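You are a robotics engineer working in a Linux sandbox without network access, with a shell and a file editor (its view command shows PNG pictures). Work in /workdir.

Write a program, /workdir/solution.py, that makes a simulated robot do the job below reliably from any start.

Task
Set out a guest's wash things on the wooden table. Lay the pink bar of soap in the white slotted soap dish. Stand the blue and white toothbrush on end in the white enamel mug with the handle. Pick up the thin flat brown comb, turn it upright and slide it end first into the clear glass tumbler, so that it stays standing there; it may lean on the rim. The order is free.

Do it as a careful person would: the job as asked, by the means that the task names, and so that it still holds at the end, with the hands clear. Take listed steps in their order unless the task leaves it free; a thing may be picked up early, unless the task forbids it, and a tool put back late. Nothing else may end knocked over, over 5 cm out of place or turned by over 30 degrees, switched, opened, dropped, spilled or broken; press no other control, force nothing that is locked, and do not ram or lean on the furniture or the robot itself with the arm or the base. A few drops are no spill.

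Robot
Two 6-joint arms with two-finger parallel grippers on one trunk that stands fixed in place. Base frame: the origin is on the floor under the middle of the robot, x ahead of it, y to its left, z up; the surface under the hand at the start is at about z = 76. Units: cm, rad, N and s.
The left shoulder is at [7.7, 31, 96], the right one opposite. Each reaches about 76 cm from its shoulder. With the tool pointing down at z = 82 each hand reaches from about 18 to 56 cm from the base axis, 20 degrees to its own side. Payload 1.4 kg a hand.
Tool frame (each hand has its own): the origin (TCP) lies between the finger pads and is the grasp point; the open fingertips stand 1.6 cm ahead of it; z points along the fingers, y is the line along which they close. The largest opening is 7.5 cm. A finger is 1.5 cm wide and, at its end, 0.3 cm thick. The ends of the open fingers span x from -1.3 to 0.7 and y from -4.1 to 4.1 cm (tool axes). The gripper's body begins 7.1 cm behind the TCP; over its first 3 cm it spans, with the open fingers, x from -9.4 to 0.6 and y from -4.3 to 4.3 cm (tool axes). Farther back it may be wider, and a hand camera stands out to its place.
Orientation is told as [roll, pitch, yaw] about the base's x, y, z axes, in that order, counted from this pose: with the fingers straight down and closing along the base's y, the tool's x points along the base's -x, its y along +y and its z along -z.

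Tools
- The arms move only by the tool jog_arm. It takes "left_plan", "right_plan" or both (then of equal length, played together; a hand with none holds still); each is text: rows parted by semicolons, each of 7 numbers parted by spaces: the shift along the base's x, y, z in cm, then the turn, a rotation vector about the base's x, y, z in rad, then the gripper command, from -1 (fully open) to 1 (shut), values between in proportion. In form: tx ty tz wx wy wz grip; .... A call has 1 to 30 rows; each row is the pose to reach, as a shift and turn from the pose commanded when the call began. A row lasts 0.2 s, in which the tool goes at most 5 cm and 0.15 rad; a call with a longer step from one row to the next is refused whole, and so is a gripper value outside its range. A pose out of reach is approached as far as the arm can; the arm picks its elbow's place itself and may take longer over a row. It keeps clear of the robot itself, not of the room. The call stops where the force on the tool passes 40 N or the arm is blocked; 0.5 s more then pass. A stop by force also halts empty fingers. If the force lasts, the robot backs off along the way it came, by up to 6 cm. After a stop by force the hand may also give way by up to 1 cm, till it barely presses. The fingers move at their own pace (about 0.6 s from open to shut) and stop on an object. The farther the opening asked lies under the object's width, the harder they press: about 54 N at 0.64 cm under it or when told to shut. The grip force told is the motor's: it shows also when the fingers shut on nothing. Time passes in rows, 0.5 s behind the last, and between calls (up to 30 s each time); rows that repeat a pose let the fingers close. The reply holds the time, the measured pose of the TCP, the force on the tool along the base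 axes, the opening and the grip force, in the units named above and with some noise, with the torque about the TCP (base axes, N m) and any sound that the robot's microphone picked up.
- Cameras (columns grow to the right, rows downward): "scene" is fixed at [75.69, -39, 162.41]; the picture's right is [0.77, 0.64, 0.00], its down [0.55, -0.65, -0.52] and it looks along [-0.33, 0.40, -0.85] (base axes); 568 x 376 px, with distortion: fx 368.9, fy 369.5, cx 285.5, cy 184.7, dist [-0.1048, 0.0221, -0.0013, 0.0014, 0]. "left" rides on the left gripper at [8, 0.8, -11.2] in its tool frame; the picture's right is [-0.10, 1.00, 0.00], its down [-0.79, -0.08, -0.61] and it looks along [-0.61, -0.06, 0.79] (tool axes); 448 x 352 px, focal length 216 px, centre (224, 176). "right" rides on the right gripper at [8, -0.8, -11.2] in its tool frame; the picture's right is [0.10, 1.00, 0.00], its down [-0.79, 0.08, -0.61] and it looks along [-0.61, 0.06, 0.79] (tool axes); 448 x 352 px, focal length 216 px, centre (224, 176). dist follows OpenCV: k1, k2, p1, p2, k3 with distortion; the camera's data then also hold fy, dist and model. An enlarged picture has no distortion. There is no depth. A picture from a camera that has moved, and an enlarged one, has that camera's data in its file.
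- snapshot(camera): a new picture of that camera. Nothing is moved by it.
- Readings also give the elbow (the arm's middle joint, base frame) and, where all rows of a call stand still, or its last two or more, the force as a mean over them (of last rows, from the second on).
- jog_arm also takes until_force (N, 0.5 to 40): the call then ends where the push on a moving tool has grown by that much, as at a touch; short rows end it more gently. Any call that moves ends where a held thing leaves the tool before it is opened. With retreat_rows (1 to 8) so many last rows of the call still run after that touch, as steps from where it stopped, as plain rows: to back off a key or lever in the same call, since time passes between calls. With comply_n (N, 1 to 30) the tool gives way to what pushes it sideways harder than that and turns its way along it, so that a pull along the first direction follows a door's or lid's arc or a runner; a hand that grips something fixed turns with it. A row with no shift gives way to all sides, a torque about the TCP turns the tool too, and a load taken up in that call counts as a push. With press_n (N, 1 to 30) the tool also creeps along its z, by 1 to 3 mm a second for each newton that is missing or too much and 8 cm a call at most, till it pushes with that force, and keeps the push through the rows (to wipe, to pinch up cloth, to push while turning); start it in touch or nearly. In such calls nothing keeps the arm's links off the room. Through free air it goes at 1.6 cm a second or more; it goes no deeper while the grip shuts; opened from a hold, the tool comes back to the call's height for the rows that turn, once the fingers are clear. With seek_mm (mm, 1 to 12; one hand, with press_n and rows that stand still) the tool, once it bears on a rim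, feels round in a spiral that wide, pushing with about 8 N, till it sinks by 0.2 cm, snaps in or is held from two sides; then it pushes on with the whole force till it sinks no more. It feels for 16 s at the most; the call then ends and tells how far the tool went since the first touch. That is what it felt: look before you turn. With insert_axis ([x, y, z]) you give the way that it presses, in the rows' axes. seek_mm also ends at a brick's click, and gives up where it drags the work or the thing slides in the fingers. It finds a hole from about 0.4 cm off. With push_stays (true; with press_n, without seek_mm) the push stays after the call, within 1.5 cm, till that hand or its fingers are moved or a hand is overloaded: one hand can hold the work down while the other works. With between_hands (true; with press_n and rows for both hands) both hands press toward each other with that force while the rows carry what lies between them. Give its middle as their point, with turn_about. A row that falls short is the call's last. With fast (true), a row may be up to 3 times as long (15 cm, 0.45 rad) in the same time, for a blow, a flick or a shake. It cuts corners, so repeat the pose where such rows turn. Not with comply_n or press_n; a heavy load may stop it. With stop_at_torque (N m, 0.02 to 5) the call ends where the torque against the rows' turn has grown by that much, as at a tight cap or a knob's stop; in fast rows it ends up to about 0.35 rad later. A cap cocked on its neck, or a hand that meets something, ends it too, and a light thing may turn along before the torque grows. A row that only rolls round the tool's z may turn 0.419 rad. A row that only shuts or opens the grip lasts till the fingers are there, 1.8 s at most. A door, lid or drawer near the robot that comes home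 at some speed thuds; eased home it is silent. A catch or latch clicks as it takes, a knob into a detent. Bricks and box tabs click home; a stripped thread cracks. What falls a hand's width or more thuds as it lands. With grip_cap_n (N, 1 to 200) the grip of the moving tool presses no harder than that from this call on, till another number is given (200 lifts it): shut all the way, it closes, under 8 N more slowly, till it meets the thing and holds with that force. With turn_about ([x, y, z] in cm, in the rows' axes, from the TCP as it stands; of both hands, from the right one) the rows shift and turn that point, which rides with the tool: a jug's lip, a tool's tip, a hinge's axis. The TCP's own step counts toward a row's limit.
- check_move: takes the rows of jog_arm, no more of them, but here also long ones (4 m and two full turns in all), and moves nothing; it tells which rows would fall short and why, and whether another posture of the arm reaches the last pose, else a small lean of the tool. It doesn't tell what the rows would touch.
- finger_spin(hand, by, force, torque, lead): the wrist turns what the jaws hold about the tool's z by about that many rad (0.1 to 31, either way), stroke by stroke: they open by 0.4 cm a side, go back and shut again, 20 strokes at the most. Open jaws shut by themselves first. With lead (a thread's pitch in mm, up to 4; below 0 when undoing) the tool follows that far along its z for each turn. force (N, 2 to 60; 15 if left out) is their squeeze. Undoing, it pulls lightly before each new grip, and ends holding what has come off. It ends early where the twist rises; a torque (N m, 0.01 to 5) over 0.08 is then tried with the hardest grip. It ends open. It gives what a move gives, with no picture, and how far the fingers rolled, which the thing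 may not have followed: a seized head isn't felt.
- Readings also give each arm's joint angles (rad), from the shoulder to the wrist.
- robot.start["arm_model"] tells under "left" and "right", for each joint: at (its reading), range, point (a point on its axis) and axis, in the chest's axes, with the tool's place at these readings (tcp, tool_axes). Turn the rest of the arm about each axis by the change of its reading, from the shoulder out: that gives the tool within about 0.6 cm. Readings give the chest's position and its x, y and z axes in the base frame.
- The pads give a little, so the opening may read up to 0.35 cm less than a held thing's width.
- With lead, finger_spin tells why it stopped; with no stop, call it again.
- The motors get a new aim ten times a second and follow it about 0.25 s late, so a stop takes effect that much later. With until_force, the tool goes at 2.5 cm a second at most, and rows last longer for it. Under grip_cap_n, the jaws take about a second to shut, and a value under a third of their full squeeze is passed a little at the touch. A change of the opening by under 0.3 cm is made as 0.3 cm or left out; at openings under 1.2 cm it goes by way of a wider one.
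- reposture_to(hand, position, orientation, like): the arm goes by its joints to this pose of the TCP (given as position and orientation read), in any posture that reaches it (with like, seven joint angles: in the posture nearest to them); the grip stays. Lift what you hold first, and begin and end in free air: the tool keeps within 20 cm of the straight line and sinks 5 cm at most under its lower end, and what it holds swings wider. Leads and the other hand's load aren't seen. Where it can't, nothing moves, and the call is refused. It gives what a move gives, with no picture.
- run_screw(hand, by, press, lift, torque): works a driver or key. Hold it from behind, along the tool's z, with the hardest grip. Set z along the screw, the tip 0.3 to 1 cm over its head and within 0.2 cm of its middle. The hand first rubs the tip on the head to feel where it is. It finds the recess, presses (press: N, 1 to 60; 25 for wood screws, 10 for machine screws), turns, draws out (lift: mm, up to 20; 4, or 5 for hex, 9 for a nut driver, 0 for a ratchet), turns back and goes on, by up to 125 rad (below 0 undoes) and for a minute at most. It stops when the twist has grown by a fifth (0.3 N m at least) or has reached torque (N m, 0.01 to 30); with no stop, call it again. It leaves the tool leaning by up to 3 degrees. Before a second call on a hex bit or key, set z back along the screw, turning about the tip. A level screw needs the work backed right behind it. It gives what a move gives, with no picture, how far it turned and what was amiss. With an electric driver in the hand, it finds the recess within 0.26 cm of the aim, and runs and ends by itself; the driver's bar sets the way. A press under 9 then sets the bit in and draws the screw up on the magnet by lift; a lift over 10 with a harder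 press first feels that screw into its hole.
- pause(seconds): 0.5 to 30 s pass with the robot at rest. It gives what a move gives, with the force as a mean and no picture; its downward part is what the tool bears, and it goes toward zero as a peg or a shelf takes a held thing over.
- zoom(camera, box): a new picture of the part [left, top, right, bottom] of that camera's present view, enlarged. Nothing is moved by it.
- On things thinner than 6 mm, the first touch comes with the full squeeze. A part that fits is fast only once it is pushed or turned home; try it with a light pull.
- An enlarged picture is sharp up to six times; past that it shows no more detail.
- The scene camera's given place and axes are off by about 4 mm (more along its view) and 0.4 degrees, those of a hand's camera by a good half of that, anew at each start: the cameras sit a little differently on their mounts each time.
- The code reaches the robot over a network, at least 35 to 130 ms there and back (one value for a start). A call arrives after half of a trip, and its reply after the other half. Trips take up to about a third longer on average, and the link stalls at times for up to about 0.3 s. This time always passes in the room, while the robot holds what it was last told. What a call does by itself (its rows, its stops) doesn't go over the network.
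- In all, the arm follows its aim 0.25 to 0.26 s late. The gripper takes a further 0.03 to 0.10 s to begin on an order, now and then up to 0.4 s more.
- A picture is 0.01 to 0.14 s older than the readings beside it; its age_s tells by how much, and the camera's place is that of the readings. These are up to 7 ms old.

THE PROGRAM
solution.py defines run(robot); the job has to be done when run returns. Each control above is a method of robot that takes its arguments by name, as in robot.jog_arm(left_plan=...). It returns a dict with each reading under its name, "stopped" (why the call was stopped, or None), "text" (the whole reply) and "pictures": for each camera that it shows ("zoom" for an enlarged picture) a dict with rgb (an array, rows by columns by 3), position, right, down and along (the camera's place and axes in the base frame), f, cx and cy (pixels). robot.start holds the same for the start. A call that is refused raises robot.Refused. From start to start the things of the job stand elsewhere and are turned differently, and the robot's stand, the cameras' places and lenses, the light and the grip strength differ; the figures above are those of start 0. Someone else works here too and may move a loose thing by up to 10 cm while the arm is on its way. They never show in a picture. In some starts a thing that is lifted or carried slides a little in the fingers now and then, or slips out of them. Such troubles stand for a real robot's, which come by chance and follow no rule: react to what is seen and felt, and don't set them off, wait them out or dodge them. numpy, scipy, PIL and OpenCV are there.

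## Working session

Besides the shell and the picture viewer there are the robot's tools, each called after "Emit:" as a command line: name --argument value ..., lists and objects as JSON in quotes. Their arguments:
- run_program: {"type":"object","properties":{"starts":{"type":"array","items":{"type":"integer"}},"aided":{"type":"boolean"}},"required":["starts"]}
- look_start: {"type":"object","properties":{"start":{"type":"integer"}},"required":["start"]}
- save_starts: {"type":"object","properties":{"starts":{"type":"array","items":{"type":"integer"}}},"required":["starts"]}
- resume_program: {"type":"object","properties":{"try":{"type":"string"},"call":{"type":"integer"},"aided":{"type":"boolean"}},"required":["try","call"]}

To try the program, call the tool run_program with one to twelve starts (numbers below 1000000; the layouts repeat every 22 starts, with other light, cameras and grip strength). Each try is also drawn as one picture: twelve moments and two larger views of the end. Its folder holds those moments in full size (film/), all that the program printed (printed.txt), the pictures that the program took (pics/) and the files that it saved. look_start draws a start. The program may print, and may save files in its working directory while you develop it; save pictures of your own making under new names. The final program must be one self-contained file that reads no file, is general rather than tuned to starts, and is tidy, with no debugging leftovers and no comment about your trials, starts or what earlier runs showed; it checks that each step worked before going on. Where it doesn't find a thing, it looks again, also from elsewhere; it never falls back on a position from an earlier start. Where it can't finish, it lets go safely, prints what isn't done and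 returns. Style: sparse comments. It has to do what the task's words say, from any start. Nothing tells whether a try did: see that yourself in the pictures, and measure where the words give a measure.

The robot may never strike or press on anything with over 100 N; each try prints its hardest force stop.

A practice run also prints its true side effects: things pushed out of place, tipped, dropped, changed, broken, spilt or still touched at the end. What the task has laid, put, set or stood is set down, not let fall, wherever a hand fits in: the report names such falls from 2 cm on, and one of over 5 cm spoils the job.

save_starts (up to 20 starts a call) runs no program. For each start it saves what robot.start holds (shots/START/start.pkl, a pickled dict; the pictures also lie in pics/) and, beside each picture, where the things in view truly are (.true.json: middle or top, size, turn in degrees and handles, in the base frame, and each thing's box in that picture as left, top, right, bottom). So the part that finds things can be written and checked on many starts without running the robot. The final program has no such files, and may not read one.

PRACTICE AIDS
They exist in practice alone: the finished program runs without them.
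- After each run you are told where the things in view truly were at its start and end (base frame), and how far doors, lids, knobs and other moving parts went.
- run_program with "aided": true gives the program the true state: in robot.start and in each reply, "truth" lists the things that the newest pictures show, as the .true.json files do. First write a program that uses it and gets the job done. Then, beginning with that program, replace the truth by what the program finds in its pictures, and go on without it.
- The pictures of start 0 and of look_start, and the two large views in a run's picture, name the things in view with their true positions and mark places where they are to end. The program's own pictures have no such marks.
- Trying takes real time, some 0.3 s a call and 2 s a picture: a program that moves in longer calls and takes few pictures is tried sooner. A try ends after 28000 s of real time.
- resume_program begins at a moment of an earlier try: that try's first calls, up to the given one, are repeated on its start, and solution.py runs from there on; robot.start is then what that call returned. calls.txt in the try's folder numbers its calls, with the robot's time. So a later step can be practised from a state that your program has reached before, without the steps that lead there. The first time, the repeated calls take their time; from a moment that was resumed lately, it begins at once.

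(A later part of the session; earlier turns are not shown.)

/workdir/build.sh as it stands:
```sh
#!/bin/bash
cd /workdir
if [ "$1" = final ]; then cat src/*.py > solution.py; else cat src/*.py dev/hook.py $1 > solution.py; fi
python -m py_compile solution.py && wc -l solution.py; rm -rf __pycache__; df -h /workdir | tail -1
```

```bash
cd /workdir && cat src/f_plan.py src/g_eyes.py
```

```text
# ---------------------------------------------------------------- choosing grips and ways to set down

OPENINGS = {"soap": 7.5, "toothbrush": 4.0, "comb": 6.8}
RELEASES = {"soap": 6.7, "toothbrush": 4.0, "comb": 6.0}
TILTS = {"toothbrush": (6.0, 22.0), "comb": (8.0, 18.0)}
BACK_OFF = {"toothbrush": 15.0, "comb": 12.5}
PLAY = {"toothbrush": 3.25, "comb": 2.8}
ALONGS = {"soap": [0, -1, 1], "toothbrush": [2.2, 3.5, -1.5, -5], "comb": [5.2, 6.5, 0.5]}
SPARE_ALONGS = {"soap": [-2, 2], "toothbrush": [-8, 6.5], "comb": [3, 7.7]}
SKEWS = {"soap": 0.36, "toothbrush": 0.6, "comb": 0.36}
APPROACH = 7.0
HALF_TURN = turn("z", np.pi)

# The thing is taken in the pose `frame`, with the tool at `grip` in that frame, and set down at `rest`.
Way = namedtuple("Way", "cost arm frame grip rest home")


def raised(t, height):
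    return shift(z=height) @ t


def grips(name, awkward):
    """Tool poses in the thing's frame and their costs. A long thing is to stand on its -x end."""
    leans = np.radians([-32, -24, -16, -8, 0, 8, 16, 24, 32, 39, 45])
    alongs = ALONGS[name] + SPARE_ALONGS[name] * awkward
    rolls = [0, -0.22, 0.22] if awkward and name == "soap" else [0]
    flip, lean, along, roll = grid([0, np.pi], leans, alongs, rolls).T
    tool = turn("x", roll) @ turn("z", flip) @ turn("y", -lean) @ DOWN
    if name == "soap":
        return shift(along, 0.0, abs(roll)) @ tool @ shift(0.1, 0.0, -0.7), 1.2 * lean ** 2 + 0.7 * abs(along) + 7 * abs(roll)
    tips = apply(tool, FINGER_TIP)
    tool = shift(along - tips[..., 0].mean(1), 0.0, -SIZES[name][2] / 2 - tips[..., 2].min(1)) @ tool
    return tool, (2.0 if name == "comb" else 0.7) * np.maximum(lean + 0.2, 0) + 0.2 * abs(along - alongs[0])


def rests(name, home):
    """Poses of a thing in its home and their costs."""
    floor = shift(*home[:2, 3], TABLE + FLOORS[HOMES[name]])
    if name == "soap":
        steps = [0, -0.12, 0.12, -0.24, 0.24]
        flip, skew, nod, roll = grid([0, np.pi], steps, steps, steps + [-0.36, 0.36]).T
        turned = pose(rotation=home[:3, :3]) @ turn("z", flip + skew) @ turn("y", nod) @ turn("x", roll)
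        height = SOAP[2] / 2 + 2.8 * abs(nod) + 1.4 * abs(roll)
        return floor @ shift(z=height) @ turned, sum(3 * abs(a) + 12 * a ** 2 for a in (skew, 1.3 * nod, roll))
    heading, tilt, aside = grid(np.arange(36) * np.pi / 18, np.radians(TILTS[name]), [0, -0.15, 0.15]).T
    upright = turn("x", aside * (0.6 if name == "comb" else 1.0)) @ turn("y", tilt - np.pi / 2)
    poses = floor @ turn("z", heading) @ shift(PLAY[name] - 7.8 * np.tan(tilt), 0, 0.15) @ upright @ shift(SIZES[name][0] / 2)
    return poses, 1.5 * (tilt > tilt.min()) + 7 * abs(aside)


def descent(world, name, home, rest):
    """Poses of a thing on its way down to rest: waiting above, ready to enter and entered."""
    if not home:
        return [raised(rest, height) for height in (APPROACH, 3.0, 1.5)]
    rim = SIZES[home][2] - FLOORS[home]
    if name != "soap":
        foot = (rest @ shift(-SIZES[name][0] / 2))[..., :3, 3]
        rest = pose((world.things[home][:3, 3] - foot) * [1, 1, 0]) @ rest
    return [raised(rest, rim + height) for height in (2.5, 1.2, -1.0)]


def withdrawal(name, home, tool):
    """Tool poses that take the open hand out of the range in which a standing thing can topple."""
    if home and name != "soap":
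        return [raised(tool @ shift(z=-BACK_OFF[name] * share), share) for share in (0.5, 1.0)]
    return [raised(tool, 5.0)]


def reach_cost(arm, series):
    """Joints along each series of tool poses, and a cost that grows toward the limits and near past failures."""
    tools = np.stack(series, -3)
    q, room = arm.calibration.joints(tools)
    cost = np.where(room.min(-1) > 0.04, 0.1 / np.maximum(room.min(-1), 0.04), np.inf)
    for tool in arm.shunned:
        cost += 0.7 * (norm((tools - tool)[..., :3, 1:] * [15, 15, 1]).max(-1) < 2.5).any(-1)
    return q, cost


def crowding(arm, q, gap, load=None, touch=()):
    free = arm.clearance(q, gap, load, touch).min((-2, -1))
    return np.where(free > 0.2, 1.5 / np.maximum(free + 0.3, 0.5) ** 1.5, np.inf)


def pick_options(arm, name, awkward=False):
    """Grips on a thing where it lies: its frames once the fingers have drawn it over, the grips, costs and joints."""
    world = arm.rig.world
    where, (points, radius), (holds, costs) = world.things[name], BALLS[name], grips(name, awkward)
    tight = name != "soap" and (awkward or apply(where, points)[:, 0].min() < 24)
    skews = np.array([0, -0.5, 0.5, -1, 1]) * SKEWS[name] if awkward else [0]
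    flip, side, skew, index = grid([0, np.pi][:1 + (name == "comb")], [0, -0.9, 0.9][:1 + 2 * tight], skews, range(len(holds))).T
    holds, costs = holds[index.astype(int)], costs[index.astype(int)] + abs(side) + 4 * abs(skew)
    along = apply(holds, FINGER_TIP)[..., 0].mean(1)
    frames = where @ turn("z", flip) @ shift(along) @ turn("z", skew) @ shift(-along, side)
    q, cost = reach_cost(arm, [raised(frames @ holds, height) for height in (APPROACH, 3.0, 0.0)])
    room = world.distance(apply(np.r_[frames, [where]], points), ("table", name)).min(1)
    costs = np.where(room[:-1] > min(radius + 0.5, room[-1] - 0.2), costs + cost, np.inf)
    usable = np.isfinite(costs)
    costs[usable] += crowding(arm, q[usable], OPENINGS[name], touch=("table", name))
    costs += 0.1 * norm((q[:, 0] - arm.q) * JOINT_COST)
    best = np.argsort(costs)[:min(np.isfinite(costs).sum(), 180)]
    return frames[best], holds[best], costs[best], q[best, 0]


def held_options(arm):
    return {arm: (np.eye(4)[None], inverse(arm.load[1])[None], np.zeros(1), arm.q[None])}


def ways(arm, name, picks, places, home):
    """The cheapest workable pairs of a grip and a place to set down, best first."""
    (frames, holds, pick_costs, starts), (poses, place_costs), world = picks, places, arm.rig.world
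    i, j = np.indices((len(holds), len(poses))).reshape(2, -1)
    if home and name != "soap":
        above_rim = holds[i, 0, 3] + SIZES[name][0] / 2 > SIZES[home][2] - FLOORS[home] + 2.4
        i, j = i[above_rim], j[above_rim]
    if len(i):
        near = np.isfinite(reach_cost(arm, [poses[j] @ holds[i]])[1])
        i, j = i[near], j[near]
    if not len(i):
        return []
    series = [where[j] @ holds[i] for where in (*descent(world, name, home, poses)[::2], poses)]
    q, cost = reach_cost(arm, [*series, *withdrawal(name, home, series[-1])])
    cost += pick_costs[i] + place_costs[j] + 0.35 * norm((q[:, 0] - starts[i]) * JOINT_COST)
    order, found = np.argsort(cost)[:np.isfinite(cost).sum()], []
    for part in (order[k:k + 150] for k in range(0, min(len(order), 3000), 150)):
        if found and cost[part[0]] + 0.4 > found[0].cost:
            break
        touch = ("table", home) if home else ("table",)
        total = cost[part] + crowding(arm, q[part, :3], RELEASES[name], (name, inverse(holds[i[part]])[:, None]), touch)
        total += 0.3 * crowding(arm, q[part, 3:], RELEASES[name], touch=(name,))
        if home and name != "soap":
            mouth = apply(world.things[home], grid([-3, 3], [-3, 3], [4.5, 9]))
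            total += 0.8 * blocked(arm.rig.overview.camera[:3, 3], mouth, *arm.balls(q[part, 0], RELEASES[name]))
        found += [Way(c, arm, frames[i[k]], holds[i[k]], poses[j[k]], home) for c, k in zip(total, part) if c < np.inf]
        found.sort(key=lambda way: way.cost)
    return found


def ways_home(name, picks):
    found = [way for arm, options in picks.items()
             for way in ways(arm, name, options, rests(name, arm.rig.world.things[HOMES[name]]), HOMES[name])]
    return sorted(found, key=lambda way: way.cost)


def free_spots(world, name, near):
    """Poses in which a thing would lie on the bare table with room round it, and their costs."""
    places = grid(np.arange(28, 56, 4.5), np.arange(-32, 33, 4.5), np.arange(12) * np.pi / 6)
    poses = resting(name, places.T)
    points = apply(poses, BALLS[name][0])
    room = world.distance(points, ("table", name)).min(1)
    inland = ndimage.binary_erosion(world.top, iterations=3)[tuple((points[..., :2] - world.area.low).astype(int).T)]
    usable = (room > 4.5) & inland.all(0)
    return poses[usable], (6 / np.maximum(room, 1) + 0.02 * norm(places[:, :2] - near[:2, 3]))[usable]


def way_round(rig, name, picks):
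    """The best way to lay a thing somewhere else from where it can be taken home, or None."""
    world, best = rig.world, None
    before = world.things.get(name)
    poses, costs = free_spots(world, name, before if before is not None else next(iter(picks)).tool)
    for heading in np.unique(poses[:, :2, 0].round(2), axis=0):
        alike = norm(poses[:, :2, 0] - heading) < 0.1
        for side in (poses[:, 1, 3] > 10, poses[:, 1, 3] < -10, abs(poses[:, 1, 3]) <= 10):
            places = poses[alike & side], costs[alike & side]
            first = [way for arm, options in picks.items() for way in ways(arm, name, options, places, None)[:1]]
            first = min(first, key=lambda way: way.cost, default=None)
            if first is None or (best and 0.5 * first.cost + 1.5 > best.cost):
                continue
            world.things[name] = first.rest
            then = ways_home(name, {arm: pick_options(arm, name) for arm in rig.arms})
            if then and (best is None or 0.5 * first.cost + then[0].cost < best.cost):
                best = first._replace(cost=0.5 * first.cost + then[0].cost)
    world.things.pop(name, None)
    if before is not None:
        world.things[name] = before
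    return best


def pushes(arm, name):
    """Costs, and tool poses at the start and the end, of pushes with shut fingers that slide a thing into the open."""
    world = arm.rig.world
    where, (points, radius) = world.things[name], BALLS[name]
    side, travel, yaw, lean = grid(np.arange(4) * np.pi / 2, [3, 5, 8, 11], np.arange(12) * np.pi / 6, [0, 0.3, 0.6, 0.8]).T
    heading = shift(*where[:2, 3], TABLE + 0.9) @ turn("z", np.arctan2(where[1, 0], where[0, 0]) + side)
    back = abs(np.c_[np.cos(side), np.sin(side)]) @ SIZES[name][:2] / 2 + 1.8
    start, end = (heading @ shift(x) @ turn("z", yaw) @ turn("y", -lean) @ DOWN @ shift(z=-1.6)
                  for x in (-back, 1.3 + travel - back))
    rooms = np.array([world.distance(apply(pose(heading[:, :3, 0] * travel[:, None] * share) @ where, points),
                                     ("table", name)).min(1) - radius for share in (0, 0.3, 0.6, 1)])
    q, cost = reach_cost(arm, [raised(start, APPROACH), start, (start + end) / 2, end, raised(end, APPROACH)])
    cost += crowding(arm, q, 0.0, touch=("table", name)) + 8 / np.clip(rooms[-1], 0.1, 3.0) + 0.2 * travel
    usable = np.isfinite(cost) & (rooms.min(0) > min(rooms[0, 0], 0.5) - 0.3) & (rooms[-1] > rooms[0] + 0.5)
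    return [(c, arm, a, b) for c, a, b in zip(cost[usable], start[usable], end[usable])]


def plan(rig, name, picks):
    """Ways to take a thing home or, where that is much easier, to lay it elsewhere first."""
    direct = ways_home(name, picks)
    if direct and direct[0].cost < 5.0:
        return direct
    indirect = way_round(rig, name, picks)
    if indirect and (not direct or indirect.cost + 1.5 < direct[0].cost):
        return [indirect] + direct
    return direct


# ---------------------------------------------------------------- looking

SIGHT = np.array([-0.34, 0.0, 0.94])
HAND_CAMERA = np.array([8.0, 0.0, -11.2])


def surroundings(where, radius, height):
    return grid([-radius, radius], [-radius, radius], [0, height]) + [*where[:2, 3], TABLE]


class Eyes:
    def __init__(self, rig):
        self.rig, self.overview = rig, rig.overview
        self.grain, self.gains = None, dict.fromkeys(["scene", *SIDES])

    def view(self, picture, camera=None):
        view = View(picture)
        view.camera = view.camera if camera is None else camera
        for arm in self.rig.arms:
            view.hide(*arm.balls(arm.q, arm.gap))
        return view

    def bare(self, view):
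        """A copy of a view without the things that could be taken for wood."""
        view, things = copy.copy(view), self.rig.world.things
        if "comb" in things:
            view.hide(apply(things["comb"], BALLS["comb"][0]), np.full(len(BALLS["comb"][0]), 1.3))
        if "tumbler" in things:
            view.hide(apply(things["tumbler"], grid([0], [0], [-3, 0, 3])), np.full(3, 4.4))
        for arm in self.rig.arms:
            if arm.load:
                points = apply(arm.tool @ arm.load[1], BALLS[arm.load[0]][0])
                view.hide(points, np.full(len(points), BALLS[arm.load[0]][1] + 0.6))
        return view

    def zoom(self, low, size):
        low = np.clip(low, 0, self.overview.size - size)
        box = [int(value) for value in (*low, *(low + size))]
        return self.view(self.rig.call("zoom", camera="scene", box=box)["pictures"]["zoom"])

    def whole_table(self):
        overview = self.overview
        marks = overview.project(grid(np.linspace(12, 84, 20), np.linspace(-55, 50, 20), [TABLE]))[0]
        size = overview.size * min(0.11 * overview.focal[0] / norm(overview.camera[:3, 3] - [45, 0, TABLE]), 1.0)
        low, high = np.clip([marks.min(0), marks.max(0)], 0, overview.size)
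        steps = [np.linspace(a, b - s, max(int(np.ceil((b - a - s) / (0.9 * s))), 0) + 1) for a, b, s in zip(low, high, size)]
        look = Look([self.zoom(corner, size) for corner in grid(*steps)
                     if ((marks > corner) & (marks < corner + size)).all(1).sum() > 3], self.gains["scene"])
        self.gains["scene"] = look.gains
        return look

    def scene(self, points):
        marks = self.overview.project(points)[0]
        size = self.overview.size * np.clip((np.ptp(marks, axis=0) / self.overview.size).max(), 1 / 6, 0.6)
        return Look([self.zoom((marks.min(0) + marks.max(0) - size) / 2, size)], self.gains["scene"])

    def hand(self, arm):
        """A picture from a hand, placed by the wood grain where possible, which also calibrates the arm."""
        picture, calibration = self.rig.call("snapshot", camera=arm.name)["pictures"][arm.name], arm.calibration
        seat = inverse(arm.read()) @ View(picture).camera
        view = self.view(picture, arm.tool @ calibration.mount @ seat)
        camera = self.grain.register(self.bare(view), 5 if len(calibration.samples) > 1 else 11)
        error = np.full(6, np.inf) if camera is None else difference(camera, view.camera)
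        placed = (norm(error[:3]) < 1.5 and norm(error[3:]) < 0.06) if len(calibration.samples) > 2 else camera is not None
        if placed:
            calibration.add(arm.q, camera @ inverse(seat))
            view.camera, self.gains[arm.name] = camera, Look([view]).gains
        return Look([view], self.gains[arm.name]) if placed or len(calibration.samples) > 2 else None

    def watch(self, point, arms, slope=0.0):
        """Bring a free hand's camera to bear on a point, at about slope rad off the vertical; gives the look."""
        yaw, lean, distance = grid(np.arange(24) * np.pi / 12, np.radians([-20, -5, 10, 25, 40]), [23, 28, 34, 42]).T
        tools = turn("z", yaw) @ turn("y", -lean) @ DOWN
        eyes = point - distance[:, None] * (tools[:, :3, :3] @ SIGHT)
        tools[:, :3, 3] = eyes - tools[:, :3, :3] @ HAND_CAMERA
        options = []
        for arm in arms:
            other = self.rig.other(arm)
            q, cost = reach_cost(arm, [tools])
            free = arm.clearance(q[:, 0], FULL_GAP).min(-1)
            cost += 1.5 * abs(lean + 0.35 - slope) + 0.04 * distance + 0.3 * norm((q[:, 0] - arm.q) * JOINT_COST)
            cost += 5 * blocked(eyes, point + grid([-3, 3], [-3, 3], [0]), *other.balls(other.q, other.gap))
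            options += [(c, arm, joints) for c, joints in zip(np.where(free > 3, cost, np.inf), q[:, 0]) if c < np.inf]
        for _, arm, joints in sorted(options, key=lambda option: option[0])[:4]:
            if arm.route(joints) is not None:
                arm.travel(joints)
                arm.rest()
                return self.hand(arm)
        return None
```

```bash
cd /workdir && cat src/h_job.py
```

```text
# ---------------------------------------------------------------- the job

SURVEY = [(25, 22, 101, -10, 0), (33, 12, 97, -95, -5), (50, 14, 98, -20, 22), (42, 22, 97, 65, 12)]
LOOKOUTS = grid([24, 42, 58], [-8, 14, -30, 34], [TABLE + 2])
GAPS = {"soap": (5.0, 5.55), "toothbrush": (0.45, 1.7), "comb": (3.4, 4.3)}
HELD = {"soap": 0.22, "toothbrush": 0.36, "comb": 0.32}
SURE = {"soap": 0.42, "toothbrush": 0.3, "comb": 0.3}
LYING = {"soap": 0.4, "toothbrush": 0.42, "comb": 0.3}
SQUEEZES = {"soap": 30, "toothbrush": 45, "comb": 30}
GUARD = 18


def apart(name, a, b):
    """How far the ends of a thing move between two of its poses."""
    ends = grid([-0.5, 0.5], [0], [0]) * SIZES[name] * (PATTERNS[name].period > 0)
    turns = [np.eye(4)] + [HALF_TURN] * (PATTERNS[name].period == np.pi)
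    return min(norm(apply(a, ends) - apply(b @ t, ends)).max() for t in turns)


def aligned(where, like):
    return where if where[:3, 0] @ like[:3, 0] > 0 else where @ HALF_TURN


def seated(name, where, home):
    """Whether a thing in this pose rests on the floor of its home."""
    floor = TABLE + FLOORS[HOMES[name]]
    if name == "soap":
        x, y = (inverse(home) @ where)[:2, 3]
        return abs(x) < 2.1 and abs(y) < 1.6 and where[2, 3] < floor + SOAP[2] / 2 + 0.7 and where[2, 2] > 0.95
    foot = (where @ shift(-SIZES[name][0] / 2))[:3, 3]
    return norm(foot[:2] - home[:2, 3]) < 4.8 and foot[2] < floor + 1.2 and where[2, 0] > 0.62


class Job:
    def __init__(self, robot):
        self.rig = Rig(robot)
        self.eyes, self.world, self.arms = Eyes(self.rig), self.rig.world, self.rig.arms
        self.things, self.done = self.world.things, set()

    def park(self, *arms):
        for arm in arms:
            if norm(arm.q - PARK) > 0.15:
                arm.opening = FULL_GAP
                arm.travel(PARK)

    def locate(self, name, looks, radius=None):
        """Update a thing's place from the looks, within the radius of its last place or anywhere."""
        looks, before = [look for look in looks if look], self.things.get(name)
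        if not looks:
            return False
        taken = [self.things[home][:2, 3] for home in FLOORS if name in FLOORS and home != name and home in self.things]
        score, place = search(name, looks, before[:2, 3] if radius else None, radius, taken)
        where = resting(name, place)
        same = before is not None and apart(name, where, before) < 1.0
        if score < PATTERNS[name].least * (0.65 if same else 1.0):
            return False
        if HOMES.get(name) in self.things:
            offsets = norm((apply(where, BALLS[name][0]) - self.things[HOMES[name]][:3, 3])[:, :2])
            if name != "soap" and offsets.min() < 3.5:
                return False
            if name == "soap" and self.beside_dish(where, 0.8):
                where = fit(name, looks, raised(where, 1.0), raised(where, 1.0), np.repeat([1.2, 0.25], 3))[1]
            elif name == "soap":
                where = fit_on_table(name, looks[:2], where)[1]
        self.things[name] = aligned(where, before) if same else where
        return True

    def spot(self, name):
        """Look for a thing with the scene camera, near its last place and then on the whole table."""
        self.park(*self.arms)
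        last = self.things.get(name)
        if last is not None and self.locate(name, [self.eyes.scene(surroundings(last, 16, SIZES[name][2]))], 22):
            return True
        return self.locate(name, [self.eyes.whole_table()])

    def hunt(self, name):
        """Look for a thing with the hands' cameras, all over the table."""
        looks, last = [self.eyes.whole_table()], self.things.get(name)
        points = LOOKOUTS if last is None else np.r_[[last[:3, 3]], LOOKOUTS[np.argsort(norm(LOOKOUTS - last[:3, 3]))]]
        for point in points:
            looks.append(self.eyes.watch(point, self.arms))
            self.park(*self.arms)
            if looks[-1] and (self.locate(name, looks[-1:]) or self.locate(name, looks)):
                return
        raise Hopeless(f"the {name} was not found")

    def find(self, name):
        if not self.spot(name):
            self.hunt(name)

    def survey(self):
        self.park(*self.arms)
        looks = [self.eyes.whole_table()]
        for name in ("comb", "tumbler"):
            self.locate(name, looks)
        self.eyes.grain = GrainMap([self.eyes.bare(view) for view in looks[0].views])
        self.things.clear()
        for arm in self.arms:
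            arm.opening = FULL_GAP
            for x, y, z, yaw, lean in SURVEY:
                tool = shift(x, y * arm.side, z) @ turn("z", np.radians(yaw) * arm.side) @ turn("y", -np.radians(lean)) @ DOWN
                with reported():
                    arm.travel(solve(arm.side, tool)[0])
                    arm.rest()
                    looks.append(self.eyes.hand(arm))
            self.park(arm)
        looks = [look for look in looks if look]
        for name in SIZES:
            if not self.locate(name, looks):
                with reported():
                    self.find(name)
        self.world.carve(looks)

    def choose(self, name):
        for margin, awkward in ((1.0, False), (2.5, False), (2.5, True), (4.0, True)):
            self.world.update(margin)
            found = plan(self.rig, name, {arm: pick_options(arm, name, awkward) for arm in self.arms})
            if found:
                return found[0]
            if name == "soap" and margin > 2 and (margin > 3 or self.beside_dish(self.things[name], 3.8)):
                self.push_clear(name)
        raise Hopeless(f"there is no way to take the {name} to the {HOMES[name]}")

    def beside_dish(self, soap, within):
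        return self.world.distance_to("dish", apply(soap, BALLS["soap"][0])).min() < within

    def push_clear(self, name):
        """Where it can be done, slide a thing into the open; the attempt then has to begin anew."""
        options = [option for arm in self.arms for option in pushes(arm, name)]
        if options:
            _, arm, start, end = min(options, key=lambda option: option[0])
            self.park(self.rig.other(arm))
            arm.opening = 0.0
            arm.travel(arm.calibration.joints(raised(start, APPROACH))[0])
            arm.settle(raised(start, APPROACH), 0.3, 2)
            arm.line(start, step=1.0, until_force=GUARD)
            arm.settle(start, 0.2, 2)
            arm.line(end, step=0.7, until_force=GUARD)
            arm.line(between(end, start, 6)[0], raised(end, APPROACH))
            raise Trouble(f"the {name} had to be pushed into the open first")

    def still_there(self, name, arm):
        """Look at a thing under the hand again; tells whether it lies where it was thought to lie."""
        before = self.things[name]
        looks = [self.eyes.hand(arm)]
        score, where = fit_on_table(name, looks, before)
        if score < LYING[name]:
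            score, where = fit_on_table(name, [self.eyes.scene(surroundings(before, 12, 3))], before)
        if score < LYING[name]:
            raise Trouble(f"the {name} is not where it was")
        self.things[name] = where
        return apart(name, where, before) < 1.3

    def approach(self, name):
        """Bring an open hand to just above a thing, following it if it is moved; gives the way and the grasp."""
        for _ in range(4):
            way = self.choose(name)
            arm = way.arm
            self.park(self.rig.other(arm))
            arm.opening = OPENINGS[name]
            grip = inverse(aligned(self.things[name], way.frame)) @ way.frame @ way.grip
            above = raised(way.frame @ way.grip, APPROACH)
            arm.travel(arm.calibration.joints(above)[0])
            arm.settle(above, 0.4, 1)
            if self.still_there(name, arm):
                target = aligned(self.things[name], way.frame) @ grip
                low = raised(target, SIZES[name][2] + 1.0)
                arm.line(raised(target, APPROACH - 1.0), low, step=2.0)
                arm.settle(low, 0.2, 2)
                if self.still_there(name, arm):
                    return way, aligned(self.things[name], way.frame) @ grip
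                arm.line(raised(target, APPROACH))
        raise Trouble(f"the {name} does not lie still")

    @staticmethod
    def touch_down(arm, target):
        """Lower the fingertips until the table holds them up."""
        arm.line(raised(target, 0.5), step=1.0)
        arm.settle(raised(target, 0.5), rounds=3)
        for depth in (1.0, 0.5, 0.5, 0.5, 0.5):
            height = arm.tool[2, 3]
            arm.send([raised(arm.aim, -depth * share) for share in (0.5, 1, 1)])
            if depth < 1.0 and height - arm.tool[2, 3] < 0.15:
                break

    @staticmethod
    def holds(arm):
        return arm.load is not None and arm.opening == 0 and arm.gap > GAPS[arm.load[0]][0]

    def pick(self, name):
        way, target = self.approach(name)
        arm = way.arm
        if name == "soap":
            arm.line(target, step=1.0, until_force=GUARD)
            arm.settle(target, rounds=2)
        else:
            self.touch_down(arm, target)
        arm.set_fingers(0.0, grip_cap_n=SQUEEZES[name])
        arm.load = name, inverse(way.grip)
        where = self.things.pop(name)
        if not GAPS[name][0] < arm.gap < GAPS[name][1]:
            arm.set_fingers(OPENINGS[name])
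            raise Trouble(f"the fingers did not close cleanly on the {name}")
        out = max(PLATFORM[0][0, 3] + PLATFORM[1][0] / 2 + 2.5 - apply(where, BALLS[name][0])[:, 0].min(), 0.0)
        arm.line(raised(target, 1.3), shift(out, 0, 1.3) @ target, shift(out, 0, APPROACH) @ target)
        return way

    def choose_held(self, arm, aside=False):
        name = arm.load[0]
        found = [] if aside else plan(self.rig, name, held_options(arm))
        found = found or ways(arm, name, held_options(arm)[arm], free_spots(self.world, name, arm.tool), None)
        if not found:
            raise Trouble(f"there is no place to set the {name} down")
        return found[0]

    def inspect(self, arm, home):
        """See where the home stands now and how the load sits in the fingers."""
        name, held = arm.load
        points = apply(arm.tool @ held, BALLS[name][0])
        region = np.r_[points + 5, points - 5, surroundings(self.things[home], 12, 0) if home else points]
        looks = [self.eyes.hand(arm), self.eyes.scene(region)]
        found = not home or any(self.locate(home, [look], 19) for look in looks[name != "soap":])
        score, seen = fit_in_hand(name, looks, arm.tool, held)
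        hidden = name != "soap" and looks[1].views[0].shows(points[:len(points) // 2]).mean() < 0.5
        if not found or score < HELD[name] or (home and hidden):
            other = self.rig.other(arm)
            middle = points.mean(0) if found else self.things[home][:3, 3]
            looks.append(self.eyes.watch((middle + self.things.get(home, arm.tool)[:3, 3]) / 2, [other], 0.75))
            self.park(other)
            found = found or self.locate(home, looks[2:], 19) or self.locate(home, looks[1:], 19)
            score, seen = fit_in_hand(name, looks, arm.tool, held)
        if not self.holds(arm):
            raise Trouble(f"the {name} has slipped out")
        if score > 0.7 * HELD[name]:
            arm.load = name, pose(seen[:3, 3], held[:3, :3]) if name == "soap" else seen
        elif home:
            raise Unsure(f"it is not clear how the {name} sits in the fingers")
        if not found:
            raise Unsure(f"the {home} is no longer seen")

    def carry(self, name, way):
        """Bring the load above its place, planning anew if the place moves or the load slides; gives the way."""
        arm = way.arm
        for _ in range(5):
            hover = descent(self.world, name, way.home, way.rest)[0] @ way.grip
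            arm.travel(arm.calibration.joints(hover)[0])
            arm.settle(hover, 0.4, 1)
            before = self.things.get(way.home)
            self.inspect(arm, way.home)
            moved = np.eye(4) if before is None else aligned(self.things[way.home], before) @ inverse(before)
            now = way._replace(grip=inverse(arm.load[1]), rest=moved @ way.rest)
            change = difference(now.rest @ now.grip, way.rest @ way.grip)
            if norm(change[:3]) < 1.3 and norm(change[3:]) < 0.1:
                return now
            way = self.choose_held(arm)
        raise Trouble(f"the {name} could not be brought to rest above its place")

    def has_entered(self, arm, home):
        """False if a long load is seen to have swung or slid so that it misses the mouth of its home."""
        name, held = arm.load
        if home not in ("mug", "tumbler"):
            return True
        looks = [self.eyes.hand(arm), self.eyes.scene(surroundings(self.things[home], 11, SIZES[name][0]))]
        score, seen = fit_in_hand(name, looks, arm.tool, held)
        axis = apply(arm.tool @ seen, grid(np.linspace(-0.5, 0.5, 30) * SIZES[name][0], [0], [0]))
        mouth = axis[abs(axis[:, 2] - TABLE - SIZES[home][2] + 1.0) < 1.0]
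        if score < HELD[name] or (norm(mouth[:, :2] - self.things[home][:2, 3]) < SIZES[home][0] / 2).any():
            return True
        arm.load = name, seen
        return False

    def set_down(self, name, way):
        arm, target = way.arm, way.rest @ way.grip
        _, ready, entered = (where @ way.grip for where in descent(self.world, name, way.home, way.rest))
        arm.line(ready)
        arm.settle(ready, 0.2, 2)
        if way.home:
            before = self.things[way.home]
            self.locate(way.home, [self.eyes.scene(surroundings(before, 14, SIZES[way.home][2]))], 19)
            if apart(way.home, self.things[way.home], before) > 1.5:
                raise Trouble(f"the {way.home} was moved")
        with suppress(Stopped):
            arm.line(entered, target, step=1.0, until_force=GUARD)
            arm.settle(target, 0.2, 1)
        if self.holds(arm) and (norm((arm.tool - target)[:3, 3]) > 1.6 or not self.has_entered(arm, way.home)):
            arm.line(entered if arm.tool[2, 3] < entered[2, 3] else ready, raised(ready, 1.0))
            raise Trouble(f"the {name} did not go down into its place")
        self.things[name], arm.load = arm.tool @ arm.load[1], None
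        arm.set_fingers(RELEASES[name])
        arm.line(*withdrawal(name, way.home, target))

    def confirm(self, name, close=None, likely=False):
        """Whether the thing is seen to rest in its home; a weaker match will do where that is likely anyway."""
        home = HOMES[name]
        scene = self.eyes.scene(surroundings(self.things[home], 10, SIZES[name][0]))
        for slope in (0.7, 0.2, None):
            looks = [look for look in (scene, close) if look]
            if name == "soap" or close:
                self.locate(home, looks, 14)
                score, where = fit_in_home(name, looks, self.things[home])
                expected = name in self.things and norm((where - self.things[name])[:3, 3]) < 1.2
                if score > SURE[name] * (0.73 if likely or expected else 1.0) and seated(name, where, self.things[home]):
                    self.things[name] = where
                    return True
            if slope:
                self.park(*self.arms)
                close = self.eyes.watch(raised(self.things[home], SIZES[home][2] / 2)[:3, 3], self.arms, slope)
        return False

    def recover(self):
        """Empty the hands that have lost their load, and lift them clear."""
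        for arm in self.arms:
            arm.rest()
            arm.shunned.append(arm.tool)
            if norm(arm.q - PARK) < 0.15 or self.holds(arm):
                continue
            if arm.load:
                name, where = arm.load[0], arm.tool @ arm.load[1]
                self.things[name], arm.load = resting(name, (*where[:2, 3], np.arctan2(where[1, 0], where[0, 0]))), None
                arm.set_fingers(max(arm.opening, 2.5, arm.gap + 1.2 * (arm.opening == 0)))
            with suppress(Trouble):
                arm.line(raised(arm.tool @ shift(z=-3.0), 3.0))

    def attempt(self, name):
        """One go at taking a thing home; tells whether it is there."""
        holder = next((arm for arm in self.arms if arm.load), None)
        if holder:
            way = self.choose_held(holder)
        else:
            self.find(HOMES[name])
            spotted = self.spot(name)
            if (not spotted or seated(name, self.things[name], self.things[HOMES[name]])) and self.confirm(name, likely=True):
                return True
            if not spotted:
                self.hunt(name)
            way = self.pick(name)
        way = self.carry(name, way)
        self.set_down(name, way)
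        return bool(way.home) and self.confirm(name, self.eyes.hand(way.arm))

    def let_go(self):
        """Lay down whatever is still held."""
        for arm in self.arms:
            for _ in range(3):
                if arm.load:
                    with reported(self.recover):
                        name, way = arm.load[0], self.choose_held(arm, aside=True)
                        arm.travel(arm.calibration.joints(raised(way.rest @ way.grip, APPROACH))[0])
                        self.set_down(name, way)

    def deliver(self, name):
        for _ in range(8):
            with reported(self.recover) as outcome:
                if self.attempt(name):
                    self.done.add(name)
                    break
            if isinstance(outcome.trouble, Hopeless):
                break
            if isinstance(outcome.trouble, Unsure):
                self.let_go()
        self.let_go()

    def review(self):
        """With the hands out of the way, see that what was done still holds."""
        for name in sorted(self.done):
            self.park(*self.arms)
            where = self.things[name]
            look = self.eyes.scene(surroundings(where, 10, SIZES[name][0]))
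            score = fit(name, [look], where, where, np.repeat([0.25, 0.03], 3))[0]
            if score < 0.7 * SURE[name] and not self.confirm(name):
                self.done.discard(name)

    def run(self):
        with reported():
            self.survey()
            for _ in range(2):
                for name in HOMES:
                    if name not in self.done:
                        self.deliver(name)
                with reported(self.recover):
                    self.review()
                if len(self.done) == len(HOMES):
                    break
        for arm in self.arms:
            with reported():
                self.park(arm)
        for name, home in HOMES.items():
            print(f"The {name} is in the {home}." if name in self.done else f"Not done: the {name} was not seen in the {home}.")


class reported:
    """Prints a trouble instead of passing it on, and then runs the remedy."""

    def __init__(self, remedy=None):
        self.remedy, self.trouble = remedy, None

    def __enter__(self):
        return self

    def __exit__(self, kind, error, trace):
        if not isinstance(error, Trouble):
            return False
        print(f"Trouble: {error}.")
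        self.trouble = error
        if self.remedy:
            with suppress(Trouble):
                self.remedy()
        return True


def run(robot):
    Job(robot).run()
```

```bash
cd /workdir && cat dev/hook.py && cat dev/sm.py && cat dev/ed.py && ./build.sh && python3 dev/t11.py 2>&1 | tail -30
```

```text
# ======== practice hook
import pickle as _pk, time as _tm, traceback as _tb
np.set_printoptions(precision=2, suppress=True, linewidth=200)
_LOG = open('log.txt', 'w'); _SHOTS = []; _N = [0]; _JOB = [None]
def _log(*a):
    print(*a, file=_LOG, flush=True)
def _truth(reply):
    t = reply.get('truth') or []
    t = t.get('things', []) if isinstance(t, dict) else t
    return {x['name']: (x['centre'], x.get('yaw'), x.get('tilt'), x.get('foot_top_z'), x.get('handles')) for x in t if 'centre' in x and x['name'] in ('bar of soap', 'soap dish', 'toothbrush', 'enamel mug', 'comb', 'tumbler')}
_call = Rig.call
def _mycall(self, tool, **kw):
    r = _call(self, tool, **kw); _N[0] += 1
    if tool == 'jog_arm':
        h = 'left' if 'left_plan' in kw else 'right'; a = self.arms[h == 'right']
        rows = kw[h + '_plan'].split(';')
        _log('  #%d t%.1f %s n%d %s d=%s tool=%s F=%s gap %.2f gf %.0f %s %s' % (_N[0], r['time_s'], h[0], len(rows), {k: v for k, v in kw.items() if 'plan' not in k} or '', np.array(rows[-1].split(), float)[:3], a.tool[:3, 3], np.array(r[h + '_contact_force']).round(0), r[h + '_finger_gap'], r[h + '_grip_force'], r['stopped'] or '', {k: v for k, v in r.items() if not k.startswith(('left', 'right', 'chest', 'time', 'stopped', 'text', 'pictures', 'truth'))} or ''))
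        if 'out of reach' in r['text']: _log('   !! ', [l for l in r['text'].splitlines() if 'reach' in l or 'joint angles' in l])
    else:
        self._truth = _truth(r)
    return r
Rig.call = _mycall
def _wrap(cls, name, show):
    f = getattr(cls, name) if cls else globals()[name]
    def g(*a, **k):
        t = _tm.process_time(); out = f(*a, **k)
        s = show(out, *a, **k)
        if s: _log('%s %s (%.1fs)' % (name, s, _tm.process_time() - t))
        return out
    setattr(cls, name, g) if cls else globals().__setitem__(name, g)
def _keep(kind, eyes, look):
    if look is None: return 'None'
    rig = eyes.rig
    _SHOTS.append(dict(kind=kind, n=_N[0], gains=look.gains, views=[dict(rgb=v.rgb.astype(np.uint8), clear=v.clear > 0, camera=v.camera, focal=v.focal, centre=v.centre) for v in look.views], things=dict(rig.world.things),
        arms=[dict(tool=a.tool, load=a.load, gap=a.gap, mount=a.calibration.mount) for a in rig.arms], truth=rig._truth))
    return '[%d] #%d %s' % (len(_SHOTS) - 1, _N[0], kind)
_wrap(Eyes, 'hand', lambda o, s, arm: _keep(arm.name, s, o))
_wrap(Eyes, 'scene', lambda o, s, p: _keep('scene', s, o))
_wrap(Eyes, 'whole_table', lambda o, s: _keep('table', s, o))
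_wrap(GrainMap, 'register', lambda o, s, v, span: 'FAIL' if o is None else str(difference(o, v.camera) * [1, 1, 1, 57, 57, 57]))
_wrap(None, 'search', lambda o, name, *a, **k: '%s %.2f %s' % (name, o[0], o[1] * [1, 1, 57.3]))
def _way(w):
    z = w.grip[:3, 2]; flip = w.grip[1, 1] < 0
    return '%.1f %s flip%d lean %.0f along %.1f -> %s %s dn %.0f' % (w.cost, w.arm.name, flip, np.degrees(np.arctan2(z[0] * (-1 if flip else 1), -z[2])), w.grip[0, 3], w.home, w.rest[:3, 3], np.degrees(np.arccos(-(w.rest @ w.grip)[2, 2])))
_wrap(None, 'plan', lambda o, rig, name, *a: '==== %s %s' % (name, _way(o[0]) if o else 'NONE'))
_wrap(Arm, 'settle', lambda o, s, t, *a, **k: str(difference(s.tool, t) * [1, 1, 1, 57, 57, 57]))
_wrap(Arm, 'route', lambda o, s, *a, **k: 'NONE' if o is None else '')
_TN={'soap':'bar of soap','toothbrush':'toothbrush','comb':'comb','dish':'soap dish','mug':'enamel mug','tumbler':'tumbler'}
def _vs(name, P):
    t = _JOB[0].rig._truth.get(_TN[name])
    return 'at %s tilt %.0f | true %s' % (P[:3, 3].round(1), np.degrees(np.arccos(abs(P[2, 2]))), t and (t[0], t[2]))
_wrap(None, 'fit_in_hand', lambda o, name, looks, tool, held: '%s %.2f n%d d=%s %s' % (name, o[0], len([l for l in looks if l]), (difference(shift(z=-1) @ o[1] @ inverse(held) @ shift(z=1), np.eye(4)) * [1, 1, 1, 57, 57, 57]).round(1), _vs(name, tool @ o[1])))
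_wrap(None, 'fit_in_home', lambda o, name, looks, home: '%s %.2f n%d seated %s %s' % (name, o[0], len(looks), seated(name, o[1], home), _vs(name, o[1])))
_wrap(None, 'fit', lambda o, name, looks, a, b, spread, *r, **k: '%s %.2f' % (name, o[0]) if spread[0] in (0.25, 1.2) else '')
_wrap(None, 'fit_on_table', lambda o, name, looks, w: '%s %.2f d=%s %s' % (name, o[0], (difference(inverse(w) @ o[1], np.eye(4)) * [1, 1, 1, 57, 57, 57])[[0, 1, 5]].round(1), _vs(name, o[1])))
_wrap(Eyes, 'watch', lambda o, s, p, *a: '%s %s' % (p, bool(o)))
_init = Job.__init__
def _myinit(self, robot):
    _JOB[0] = self; _init(self, robot)
Job.__init__ = _myinit
_print = print
def print(*a, **k):
    _print(*a, **k)
    if 'file' not in k: _log('PRINT', *a)
_run = run
def run(robot):
    try:
        _run(robot)
    except Exception:
        _log(_tb.format_exc()); raise
    finally:
        _pk.dump(_SHOTS, open('shots.pkl', 'wb'))
import sys,re,glob
# one-line-per-event summary of runs: only what is unusual
for r in sys.argv[1:]:
    L=open(r+'/log.txt').read().splitlines(); o=[]; last=''
    for l in L:
        l=re.sub(r' +',' ',l)
        m=re.match(r'(fit_in_hand|fit_in_home|fit_on_table|fit) (\w+) ([-\d.]+)',l)
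        if l.startswith('plan'):
            p=l.split(); o.append('\n   %s %s'%(p[2][:4],'NONE' if p[3]=='NONE' else p[3]+p[4][0]+('>table' if 'None' in l else '')))
        elif m:
            k={'fit_in_hand':'H','fit_in_home':'C','fit_on_table':'T','fit':'R'}[m[1]]; s=k+m[3][-2:]
            if k=='H':
                d=[float(v) for v in re.search(r'd=\[(.*?)\]',l)[1].split()]
                if max(map(abs,d[:3]))>0.8 or abs(d[4])>6: s+='(%.1f,%.1f,%.0f°)'%(d[0],d[2],d[4])
            if k=='C':
                t=re.search(r'tilt (\d+) \| true \(\[.*\], (\d+)',l); s+=('' if 'True' in l else 'x')+('(%s/%s)'%t.groups() if t and m[2]!='soap' else '')
            o.append(s)
        elif l.startswith('PRINT') and ' is in the ' not in l: o.append('«%s»'%re.sub(r'the (left|right) arm was stopped: stopped in|; the commanded.*|Trouble: ','',l[6:]))
        elif l.startswith('watch'): o.append('w')
        elif '!!' in l: o.append('!reach')
        elif 'Error' in l or l.startswith('route'): o.append(l)
    print(r[5:],' '.join(o))
def edit(p,*pairs):
    p='/workdir/'+p; s=open(p).read()
    for a,b in pairs:
        assert s.count(a)==1,(p,a,s.count(a))
        s=s.replace(a,b)
    open(p,'w').write(s)
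def cut(p,a,b=None):
    s=open('/workdir/'+p).read(); i=s.index(a); return s[i:s.index(b,i)] if b else s[i:]
1804 solution.py
/dev/vda        252G  6.3G   75G   8% /
/workdir/dev/t11.py:24: RuntimeWarning: invalid value encountered in arccos
  if n=='soap': o+=' t%2.0f'%np.degrees(np.arccos(w.rest[2,2]))
 0 | 2.6 l flip0 lean  45 dn 45 0.1s t 0 | 1.1 r flip0 lean -24 dn 60 0.1s | 1.5 l flip0 lean  -8 dn 74 0.2s
 1 | 1.9 l flip0 lean  24 dn 24 0.2s tnan | 1.6 r flip0 lean -32 dn 52 0.2s | 1.4 l flip0 lean  -8 dn 74 0.2s
 2 | 1.9 l flip0 lean  32 dn 32 0.2s t 0 | 1.2 r flip0 lean -16 dn 68 0.2s | 3.0 r flip0 lean -16 dn 66 0.2s
 3 | 2.1 r flip1 lean  39 dn 39 0.2s tnan | 2.3 r flip1 lean  -8 dn  8 2.4s RELAY [ 37. -32.] | 1.3 r flip0 lean -24 dn 60 0.1s | 1.4 l flip0 lean  -8 dn 74 0.5s
 4 | 5.0 l flip1 lean  24 dn 31 0.1s t21 | 1.2 r flip0 lean -16 dn 68 0.1s | 1.5 l flip0 lean  -8 dn 74 0.3s
 5 | 3.2 l flip1 lean  16 dn 21 0.1s t14 | 2.1 r flip1 lean  -8 dn  8 1.9s RELAY [ 32.5 -32. ] | 1.4 r flip0 lean -24 dn 60 0.1s | 1.2 l flip0 lean -16 dn 66 0.4s
 6 | 2.4 l flip1 lean  45 dn 45 0.1s t 0 | 1.8 r flip0 lean  -8 dn 76 0.1s | 1.1 l flip0 lean -16 dn 66 0.2s
 7 | 1.8 l flip0 lean  24 dn 24 0.1s t 0 | 4.3 r flip0 lean   8 dn 76 0.1s | 1.1 l flip0 lean -24 dn 58 0.2s
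 8 | 1.6 l flip1 lean  24 dn 24 0.1s t 0 | 1.7 r flip0 lean -32 dn 52 0.2s | 1.4 l flip0 lean -16 dn 66 0.3s
 9 | 1.5 l flip0 lean  24 dn 24 0.1s t 0 | 1.3 r flip0 lean -16 dn 68 0.2s | 1.2 l flip0 lean -24 dn 58 0.3s
10 | 2.2 l flip1 lean  39 dn 39 0.1s t 0 | 1.2 r flip0 lean -24 dn 60 0.2s | 1.8 l flip0 lean  -8 dn 74 0.3s
11 | 1.3 l flip1 lean  16 dn 16 0.1s t 0 | 2.7 r flip1 lean -24 dn 24 1.9s RELAY [ 32.5 -32. ] | 1.3 r flip0 lean -24 dn 60 0.1s | 1.9 l flip0 lean -16 dn 66 0.3s
12 | 2.3 l flip1 lean  -0 dn  7 0.1s t 7 | 1.2 r flip0 lean -24 dn 60 0.1s | 1.1 l flip0 lean -16 dn 66 0.3s
13 | 2.2 l flip1 lean   8 dn 11 0.1s t 7 | 1.3 r flip0 lean -16 dn 68 0.3s | 1.3 l flip0 lean -16 dn 66 0.2s
14 | 2.4 l flip0 lean  45 dn 45 0.1s t 0 | 1.2 r flip0 lean -24 dn 60 0.1s | 1.4 l flip0 lean  -8 dn 74 0.4s
15 | 5.4 l flip0 lean  45 dn 53 4.1s t15 | 3.8 r flip0 lean   8 dn 76 0.1s | 1.3 l flip0 lean -24 dn 58 0.1s
16 | 1.9 l flip0 lean  32 dn 32 0.1s t 0 | 2.4 r flip1 lean -16 dn 16 2.6s RELAY [ 32.5 -32. ] | 1.2 r flip0 lean -24 dn 60 0.1s | 3.7 l flip0 lean   0 dn 82 0.2s
17 | 3.5 l flip0 lean  45 dn 52 0.1s t 7 | 3.2 r flip1 lean   8 dn  8 1.8s RELAY [ 37. -32.] | 1.3 r flip0 lean -24 dn 60 0.1s | 1.2 l flip0 lean -16 dn 66 0.3s
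18 | 4.6 l flip1 lean  45 dn 47 0.1s t14 | 2.4 r flip0 lean   0 dn 84 0.1s | 1.6 l flip0 lean  -8 dn 74 0.2s
19 | 3.1 l flip1 lean  45 dn 45 0.1s t 7 | 2.3 r flip0 lean -24 dn 60 0.1s | 1.0 l flip0 lean -16 dn 66 0.3s
20 | 2.8 l flip0 lean  39 dn 39 0.1s t 0 | 1.3 r flip0 lean -16 dn 68 0.2s | 1.7 l flip0 lean -16 dn 66 0.2s
21 | 2.1 l flip1 lean  -0 dn  7 0.1s t 7 | 1.4 r flip0 lean -16 dn 68 0.1s | 1.4 l flip0 lean -16 dn 66 0.1s
```

Emit:
resume_program --try "022_start156" --call 53 --aided true

```text
start 156: the program ran to its end; ended at 327 s after 137 calls; force stops 0; side effects: none; picture: runs/026_start156/film.png
truly, at the start (base frame, cm): bar of soap middle [43.4, 6.9, 77.5], turned -95.0 degrees; soap dish top [54.7, -1.6, 77.0], turned 116.0 degrees; toothbrush middle [27.0, -37.2, 76.8], turned -53.0 degrees; comb middle [32.7, -4.2, 76.2], turned 107.0 degrees; tumbler top [28.3, -19.3, 77.2], turned -98.0 degrees; tumbler middle [28.3, -19.3, 80.6], turned -98.0 degrees; sponge middle [50.0, 37.0, 77.6]; enamel mug middle [52.2, -35.9, 80.0], turned 142.0 degrees; nail brush middle [48.0, 49.0, 77.7], turned -15.0 degrees; wipes pack flap middle [37.7, -55.3, 79.7], turned to -0.0 degrees (shut 0.0, open 176.0); wipes pack middle [37.7, -55.4, 77.8], turned -170.0 degrees; wet wipe middle [37.8, -55.8, 78.3], its own corners [[45.8, -49.2, 78.3], [28.0, -52.2, 78.3], [28.7, -55.9, 78.4], [46.4, -52.9, 78.4]], 66% lying open; waste tub middle [63.0, 55.0, 81.3], turned -90.0 degrees; soap dish middle [54.7, -1.6, 77.2], turned 116.0 degrees
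truly, at the end (base frame, cm): bar of soap middle [54.6, -1.3, 78.4], turned 116.0 degrees; soap dish top [54.7, -1.6, 77.0], turned 115.0 degrees; toothbrush middle [52.7, -39.9, 83.2], turned -97.0 degrees; comb middle [30.7, -19.5, 84.6], turned -5.0 degrees; wipes pack flap middle [37.7, -55.3, 79.7], turned to -0.0 degrees (shut 0.0, open 176.0); wet wipe middle [37.8, -55.8, 78.3], its own corners [[45.8, -49.2, 78.3], [28.0, -52.2, 78.3], [28.7, -55.9, 78.4], [46.4, -52.9, 78.4]], 66% lying open; wipes pack middle [37.7, -55.4, 77.8], turned -170.0 degrees; tumbler middle [28.3, -19.3, 80.6], turned -98.0 degrees
truly, parts that move: wipes pack flap turns from 0 (shut) to 176 (open) degrees: -0 at the start, -0 to -0 on the way, -0 at the end; shampoo bottle lid turns from 0 (shut) to 150 (open) degrees: -0 at the start, -0 to -0 on the way, -0 at the end; body wash bottle lid turns from 0 (shut) to 150 (open) degrees: -0 at the start, -0 to -0 on the way, -0 at the end
Trouble: the soap had to be pushed into the open first.
The soap is in the dish.
The toothbrush is in the mug.
The comb is in the tumbler.
```

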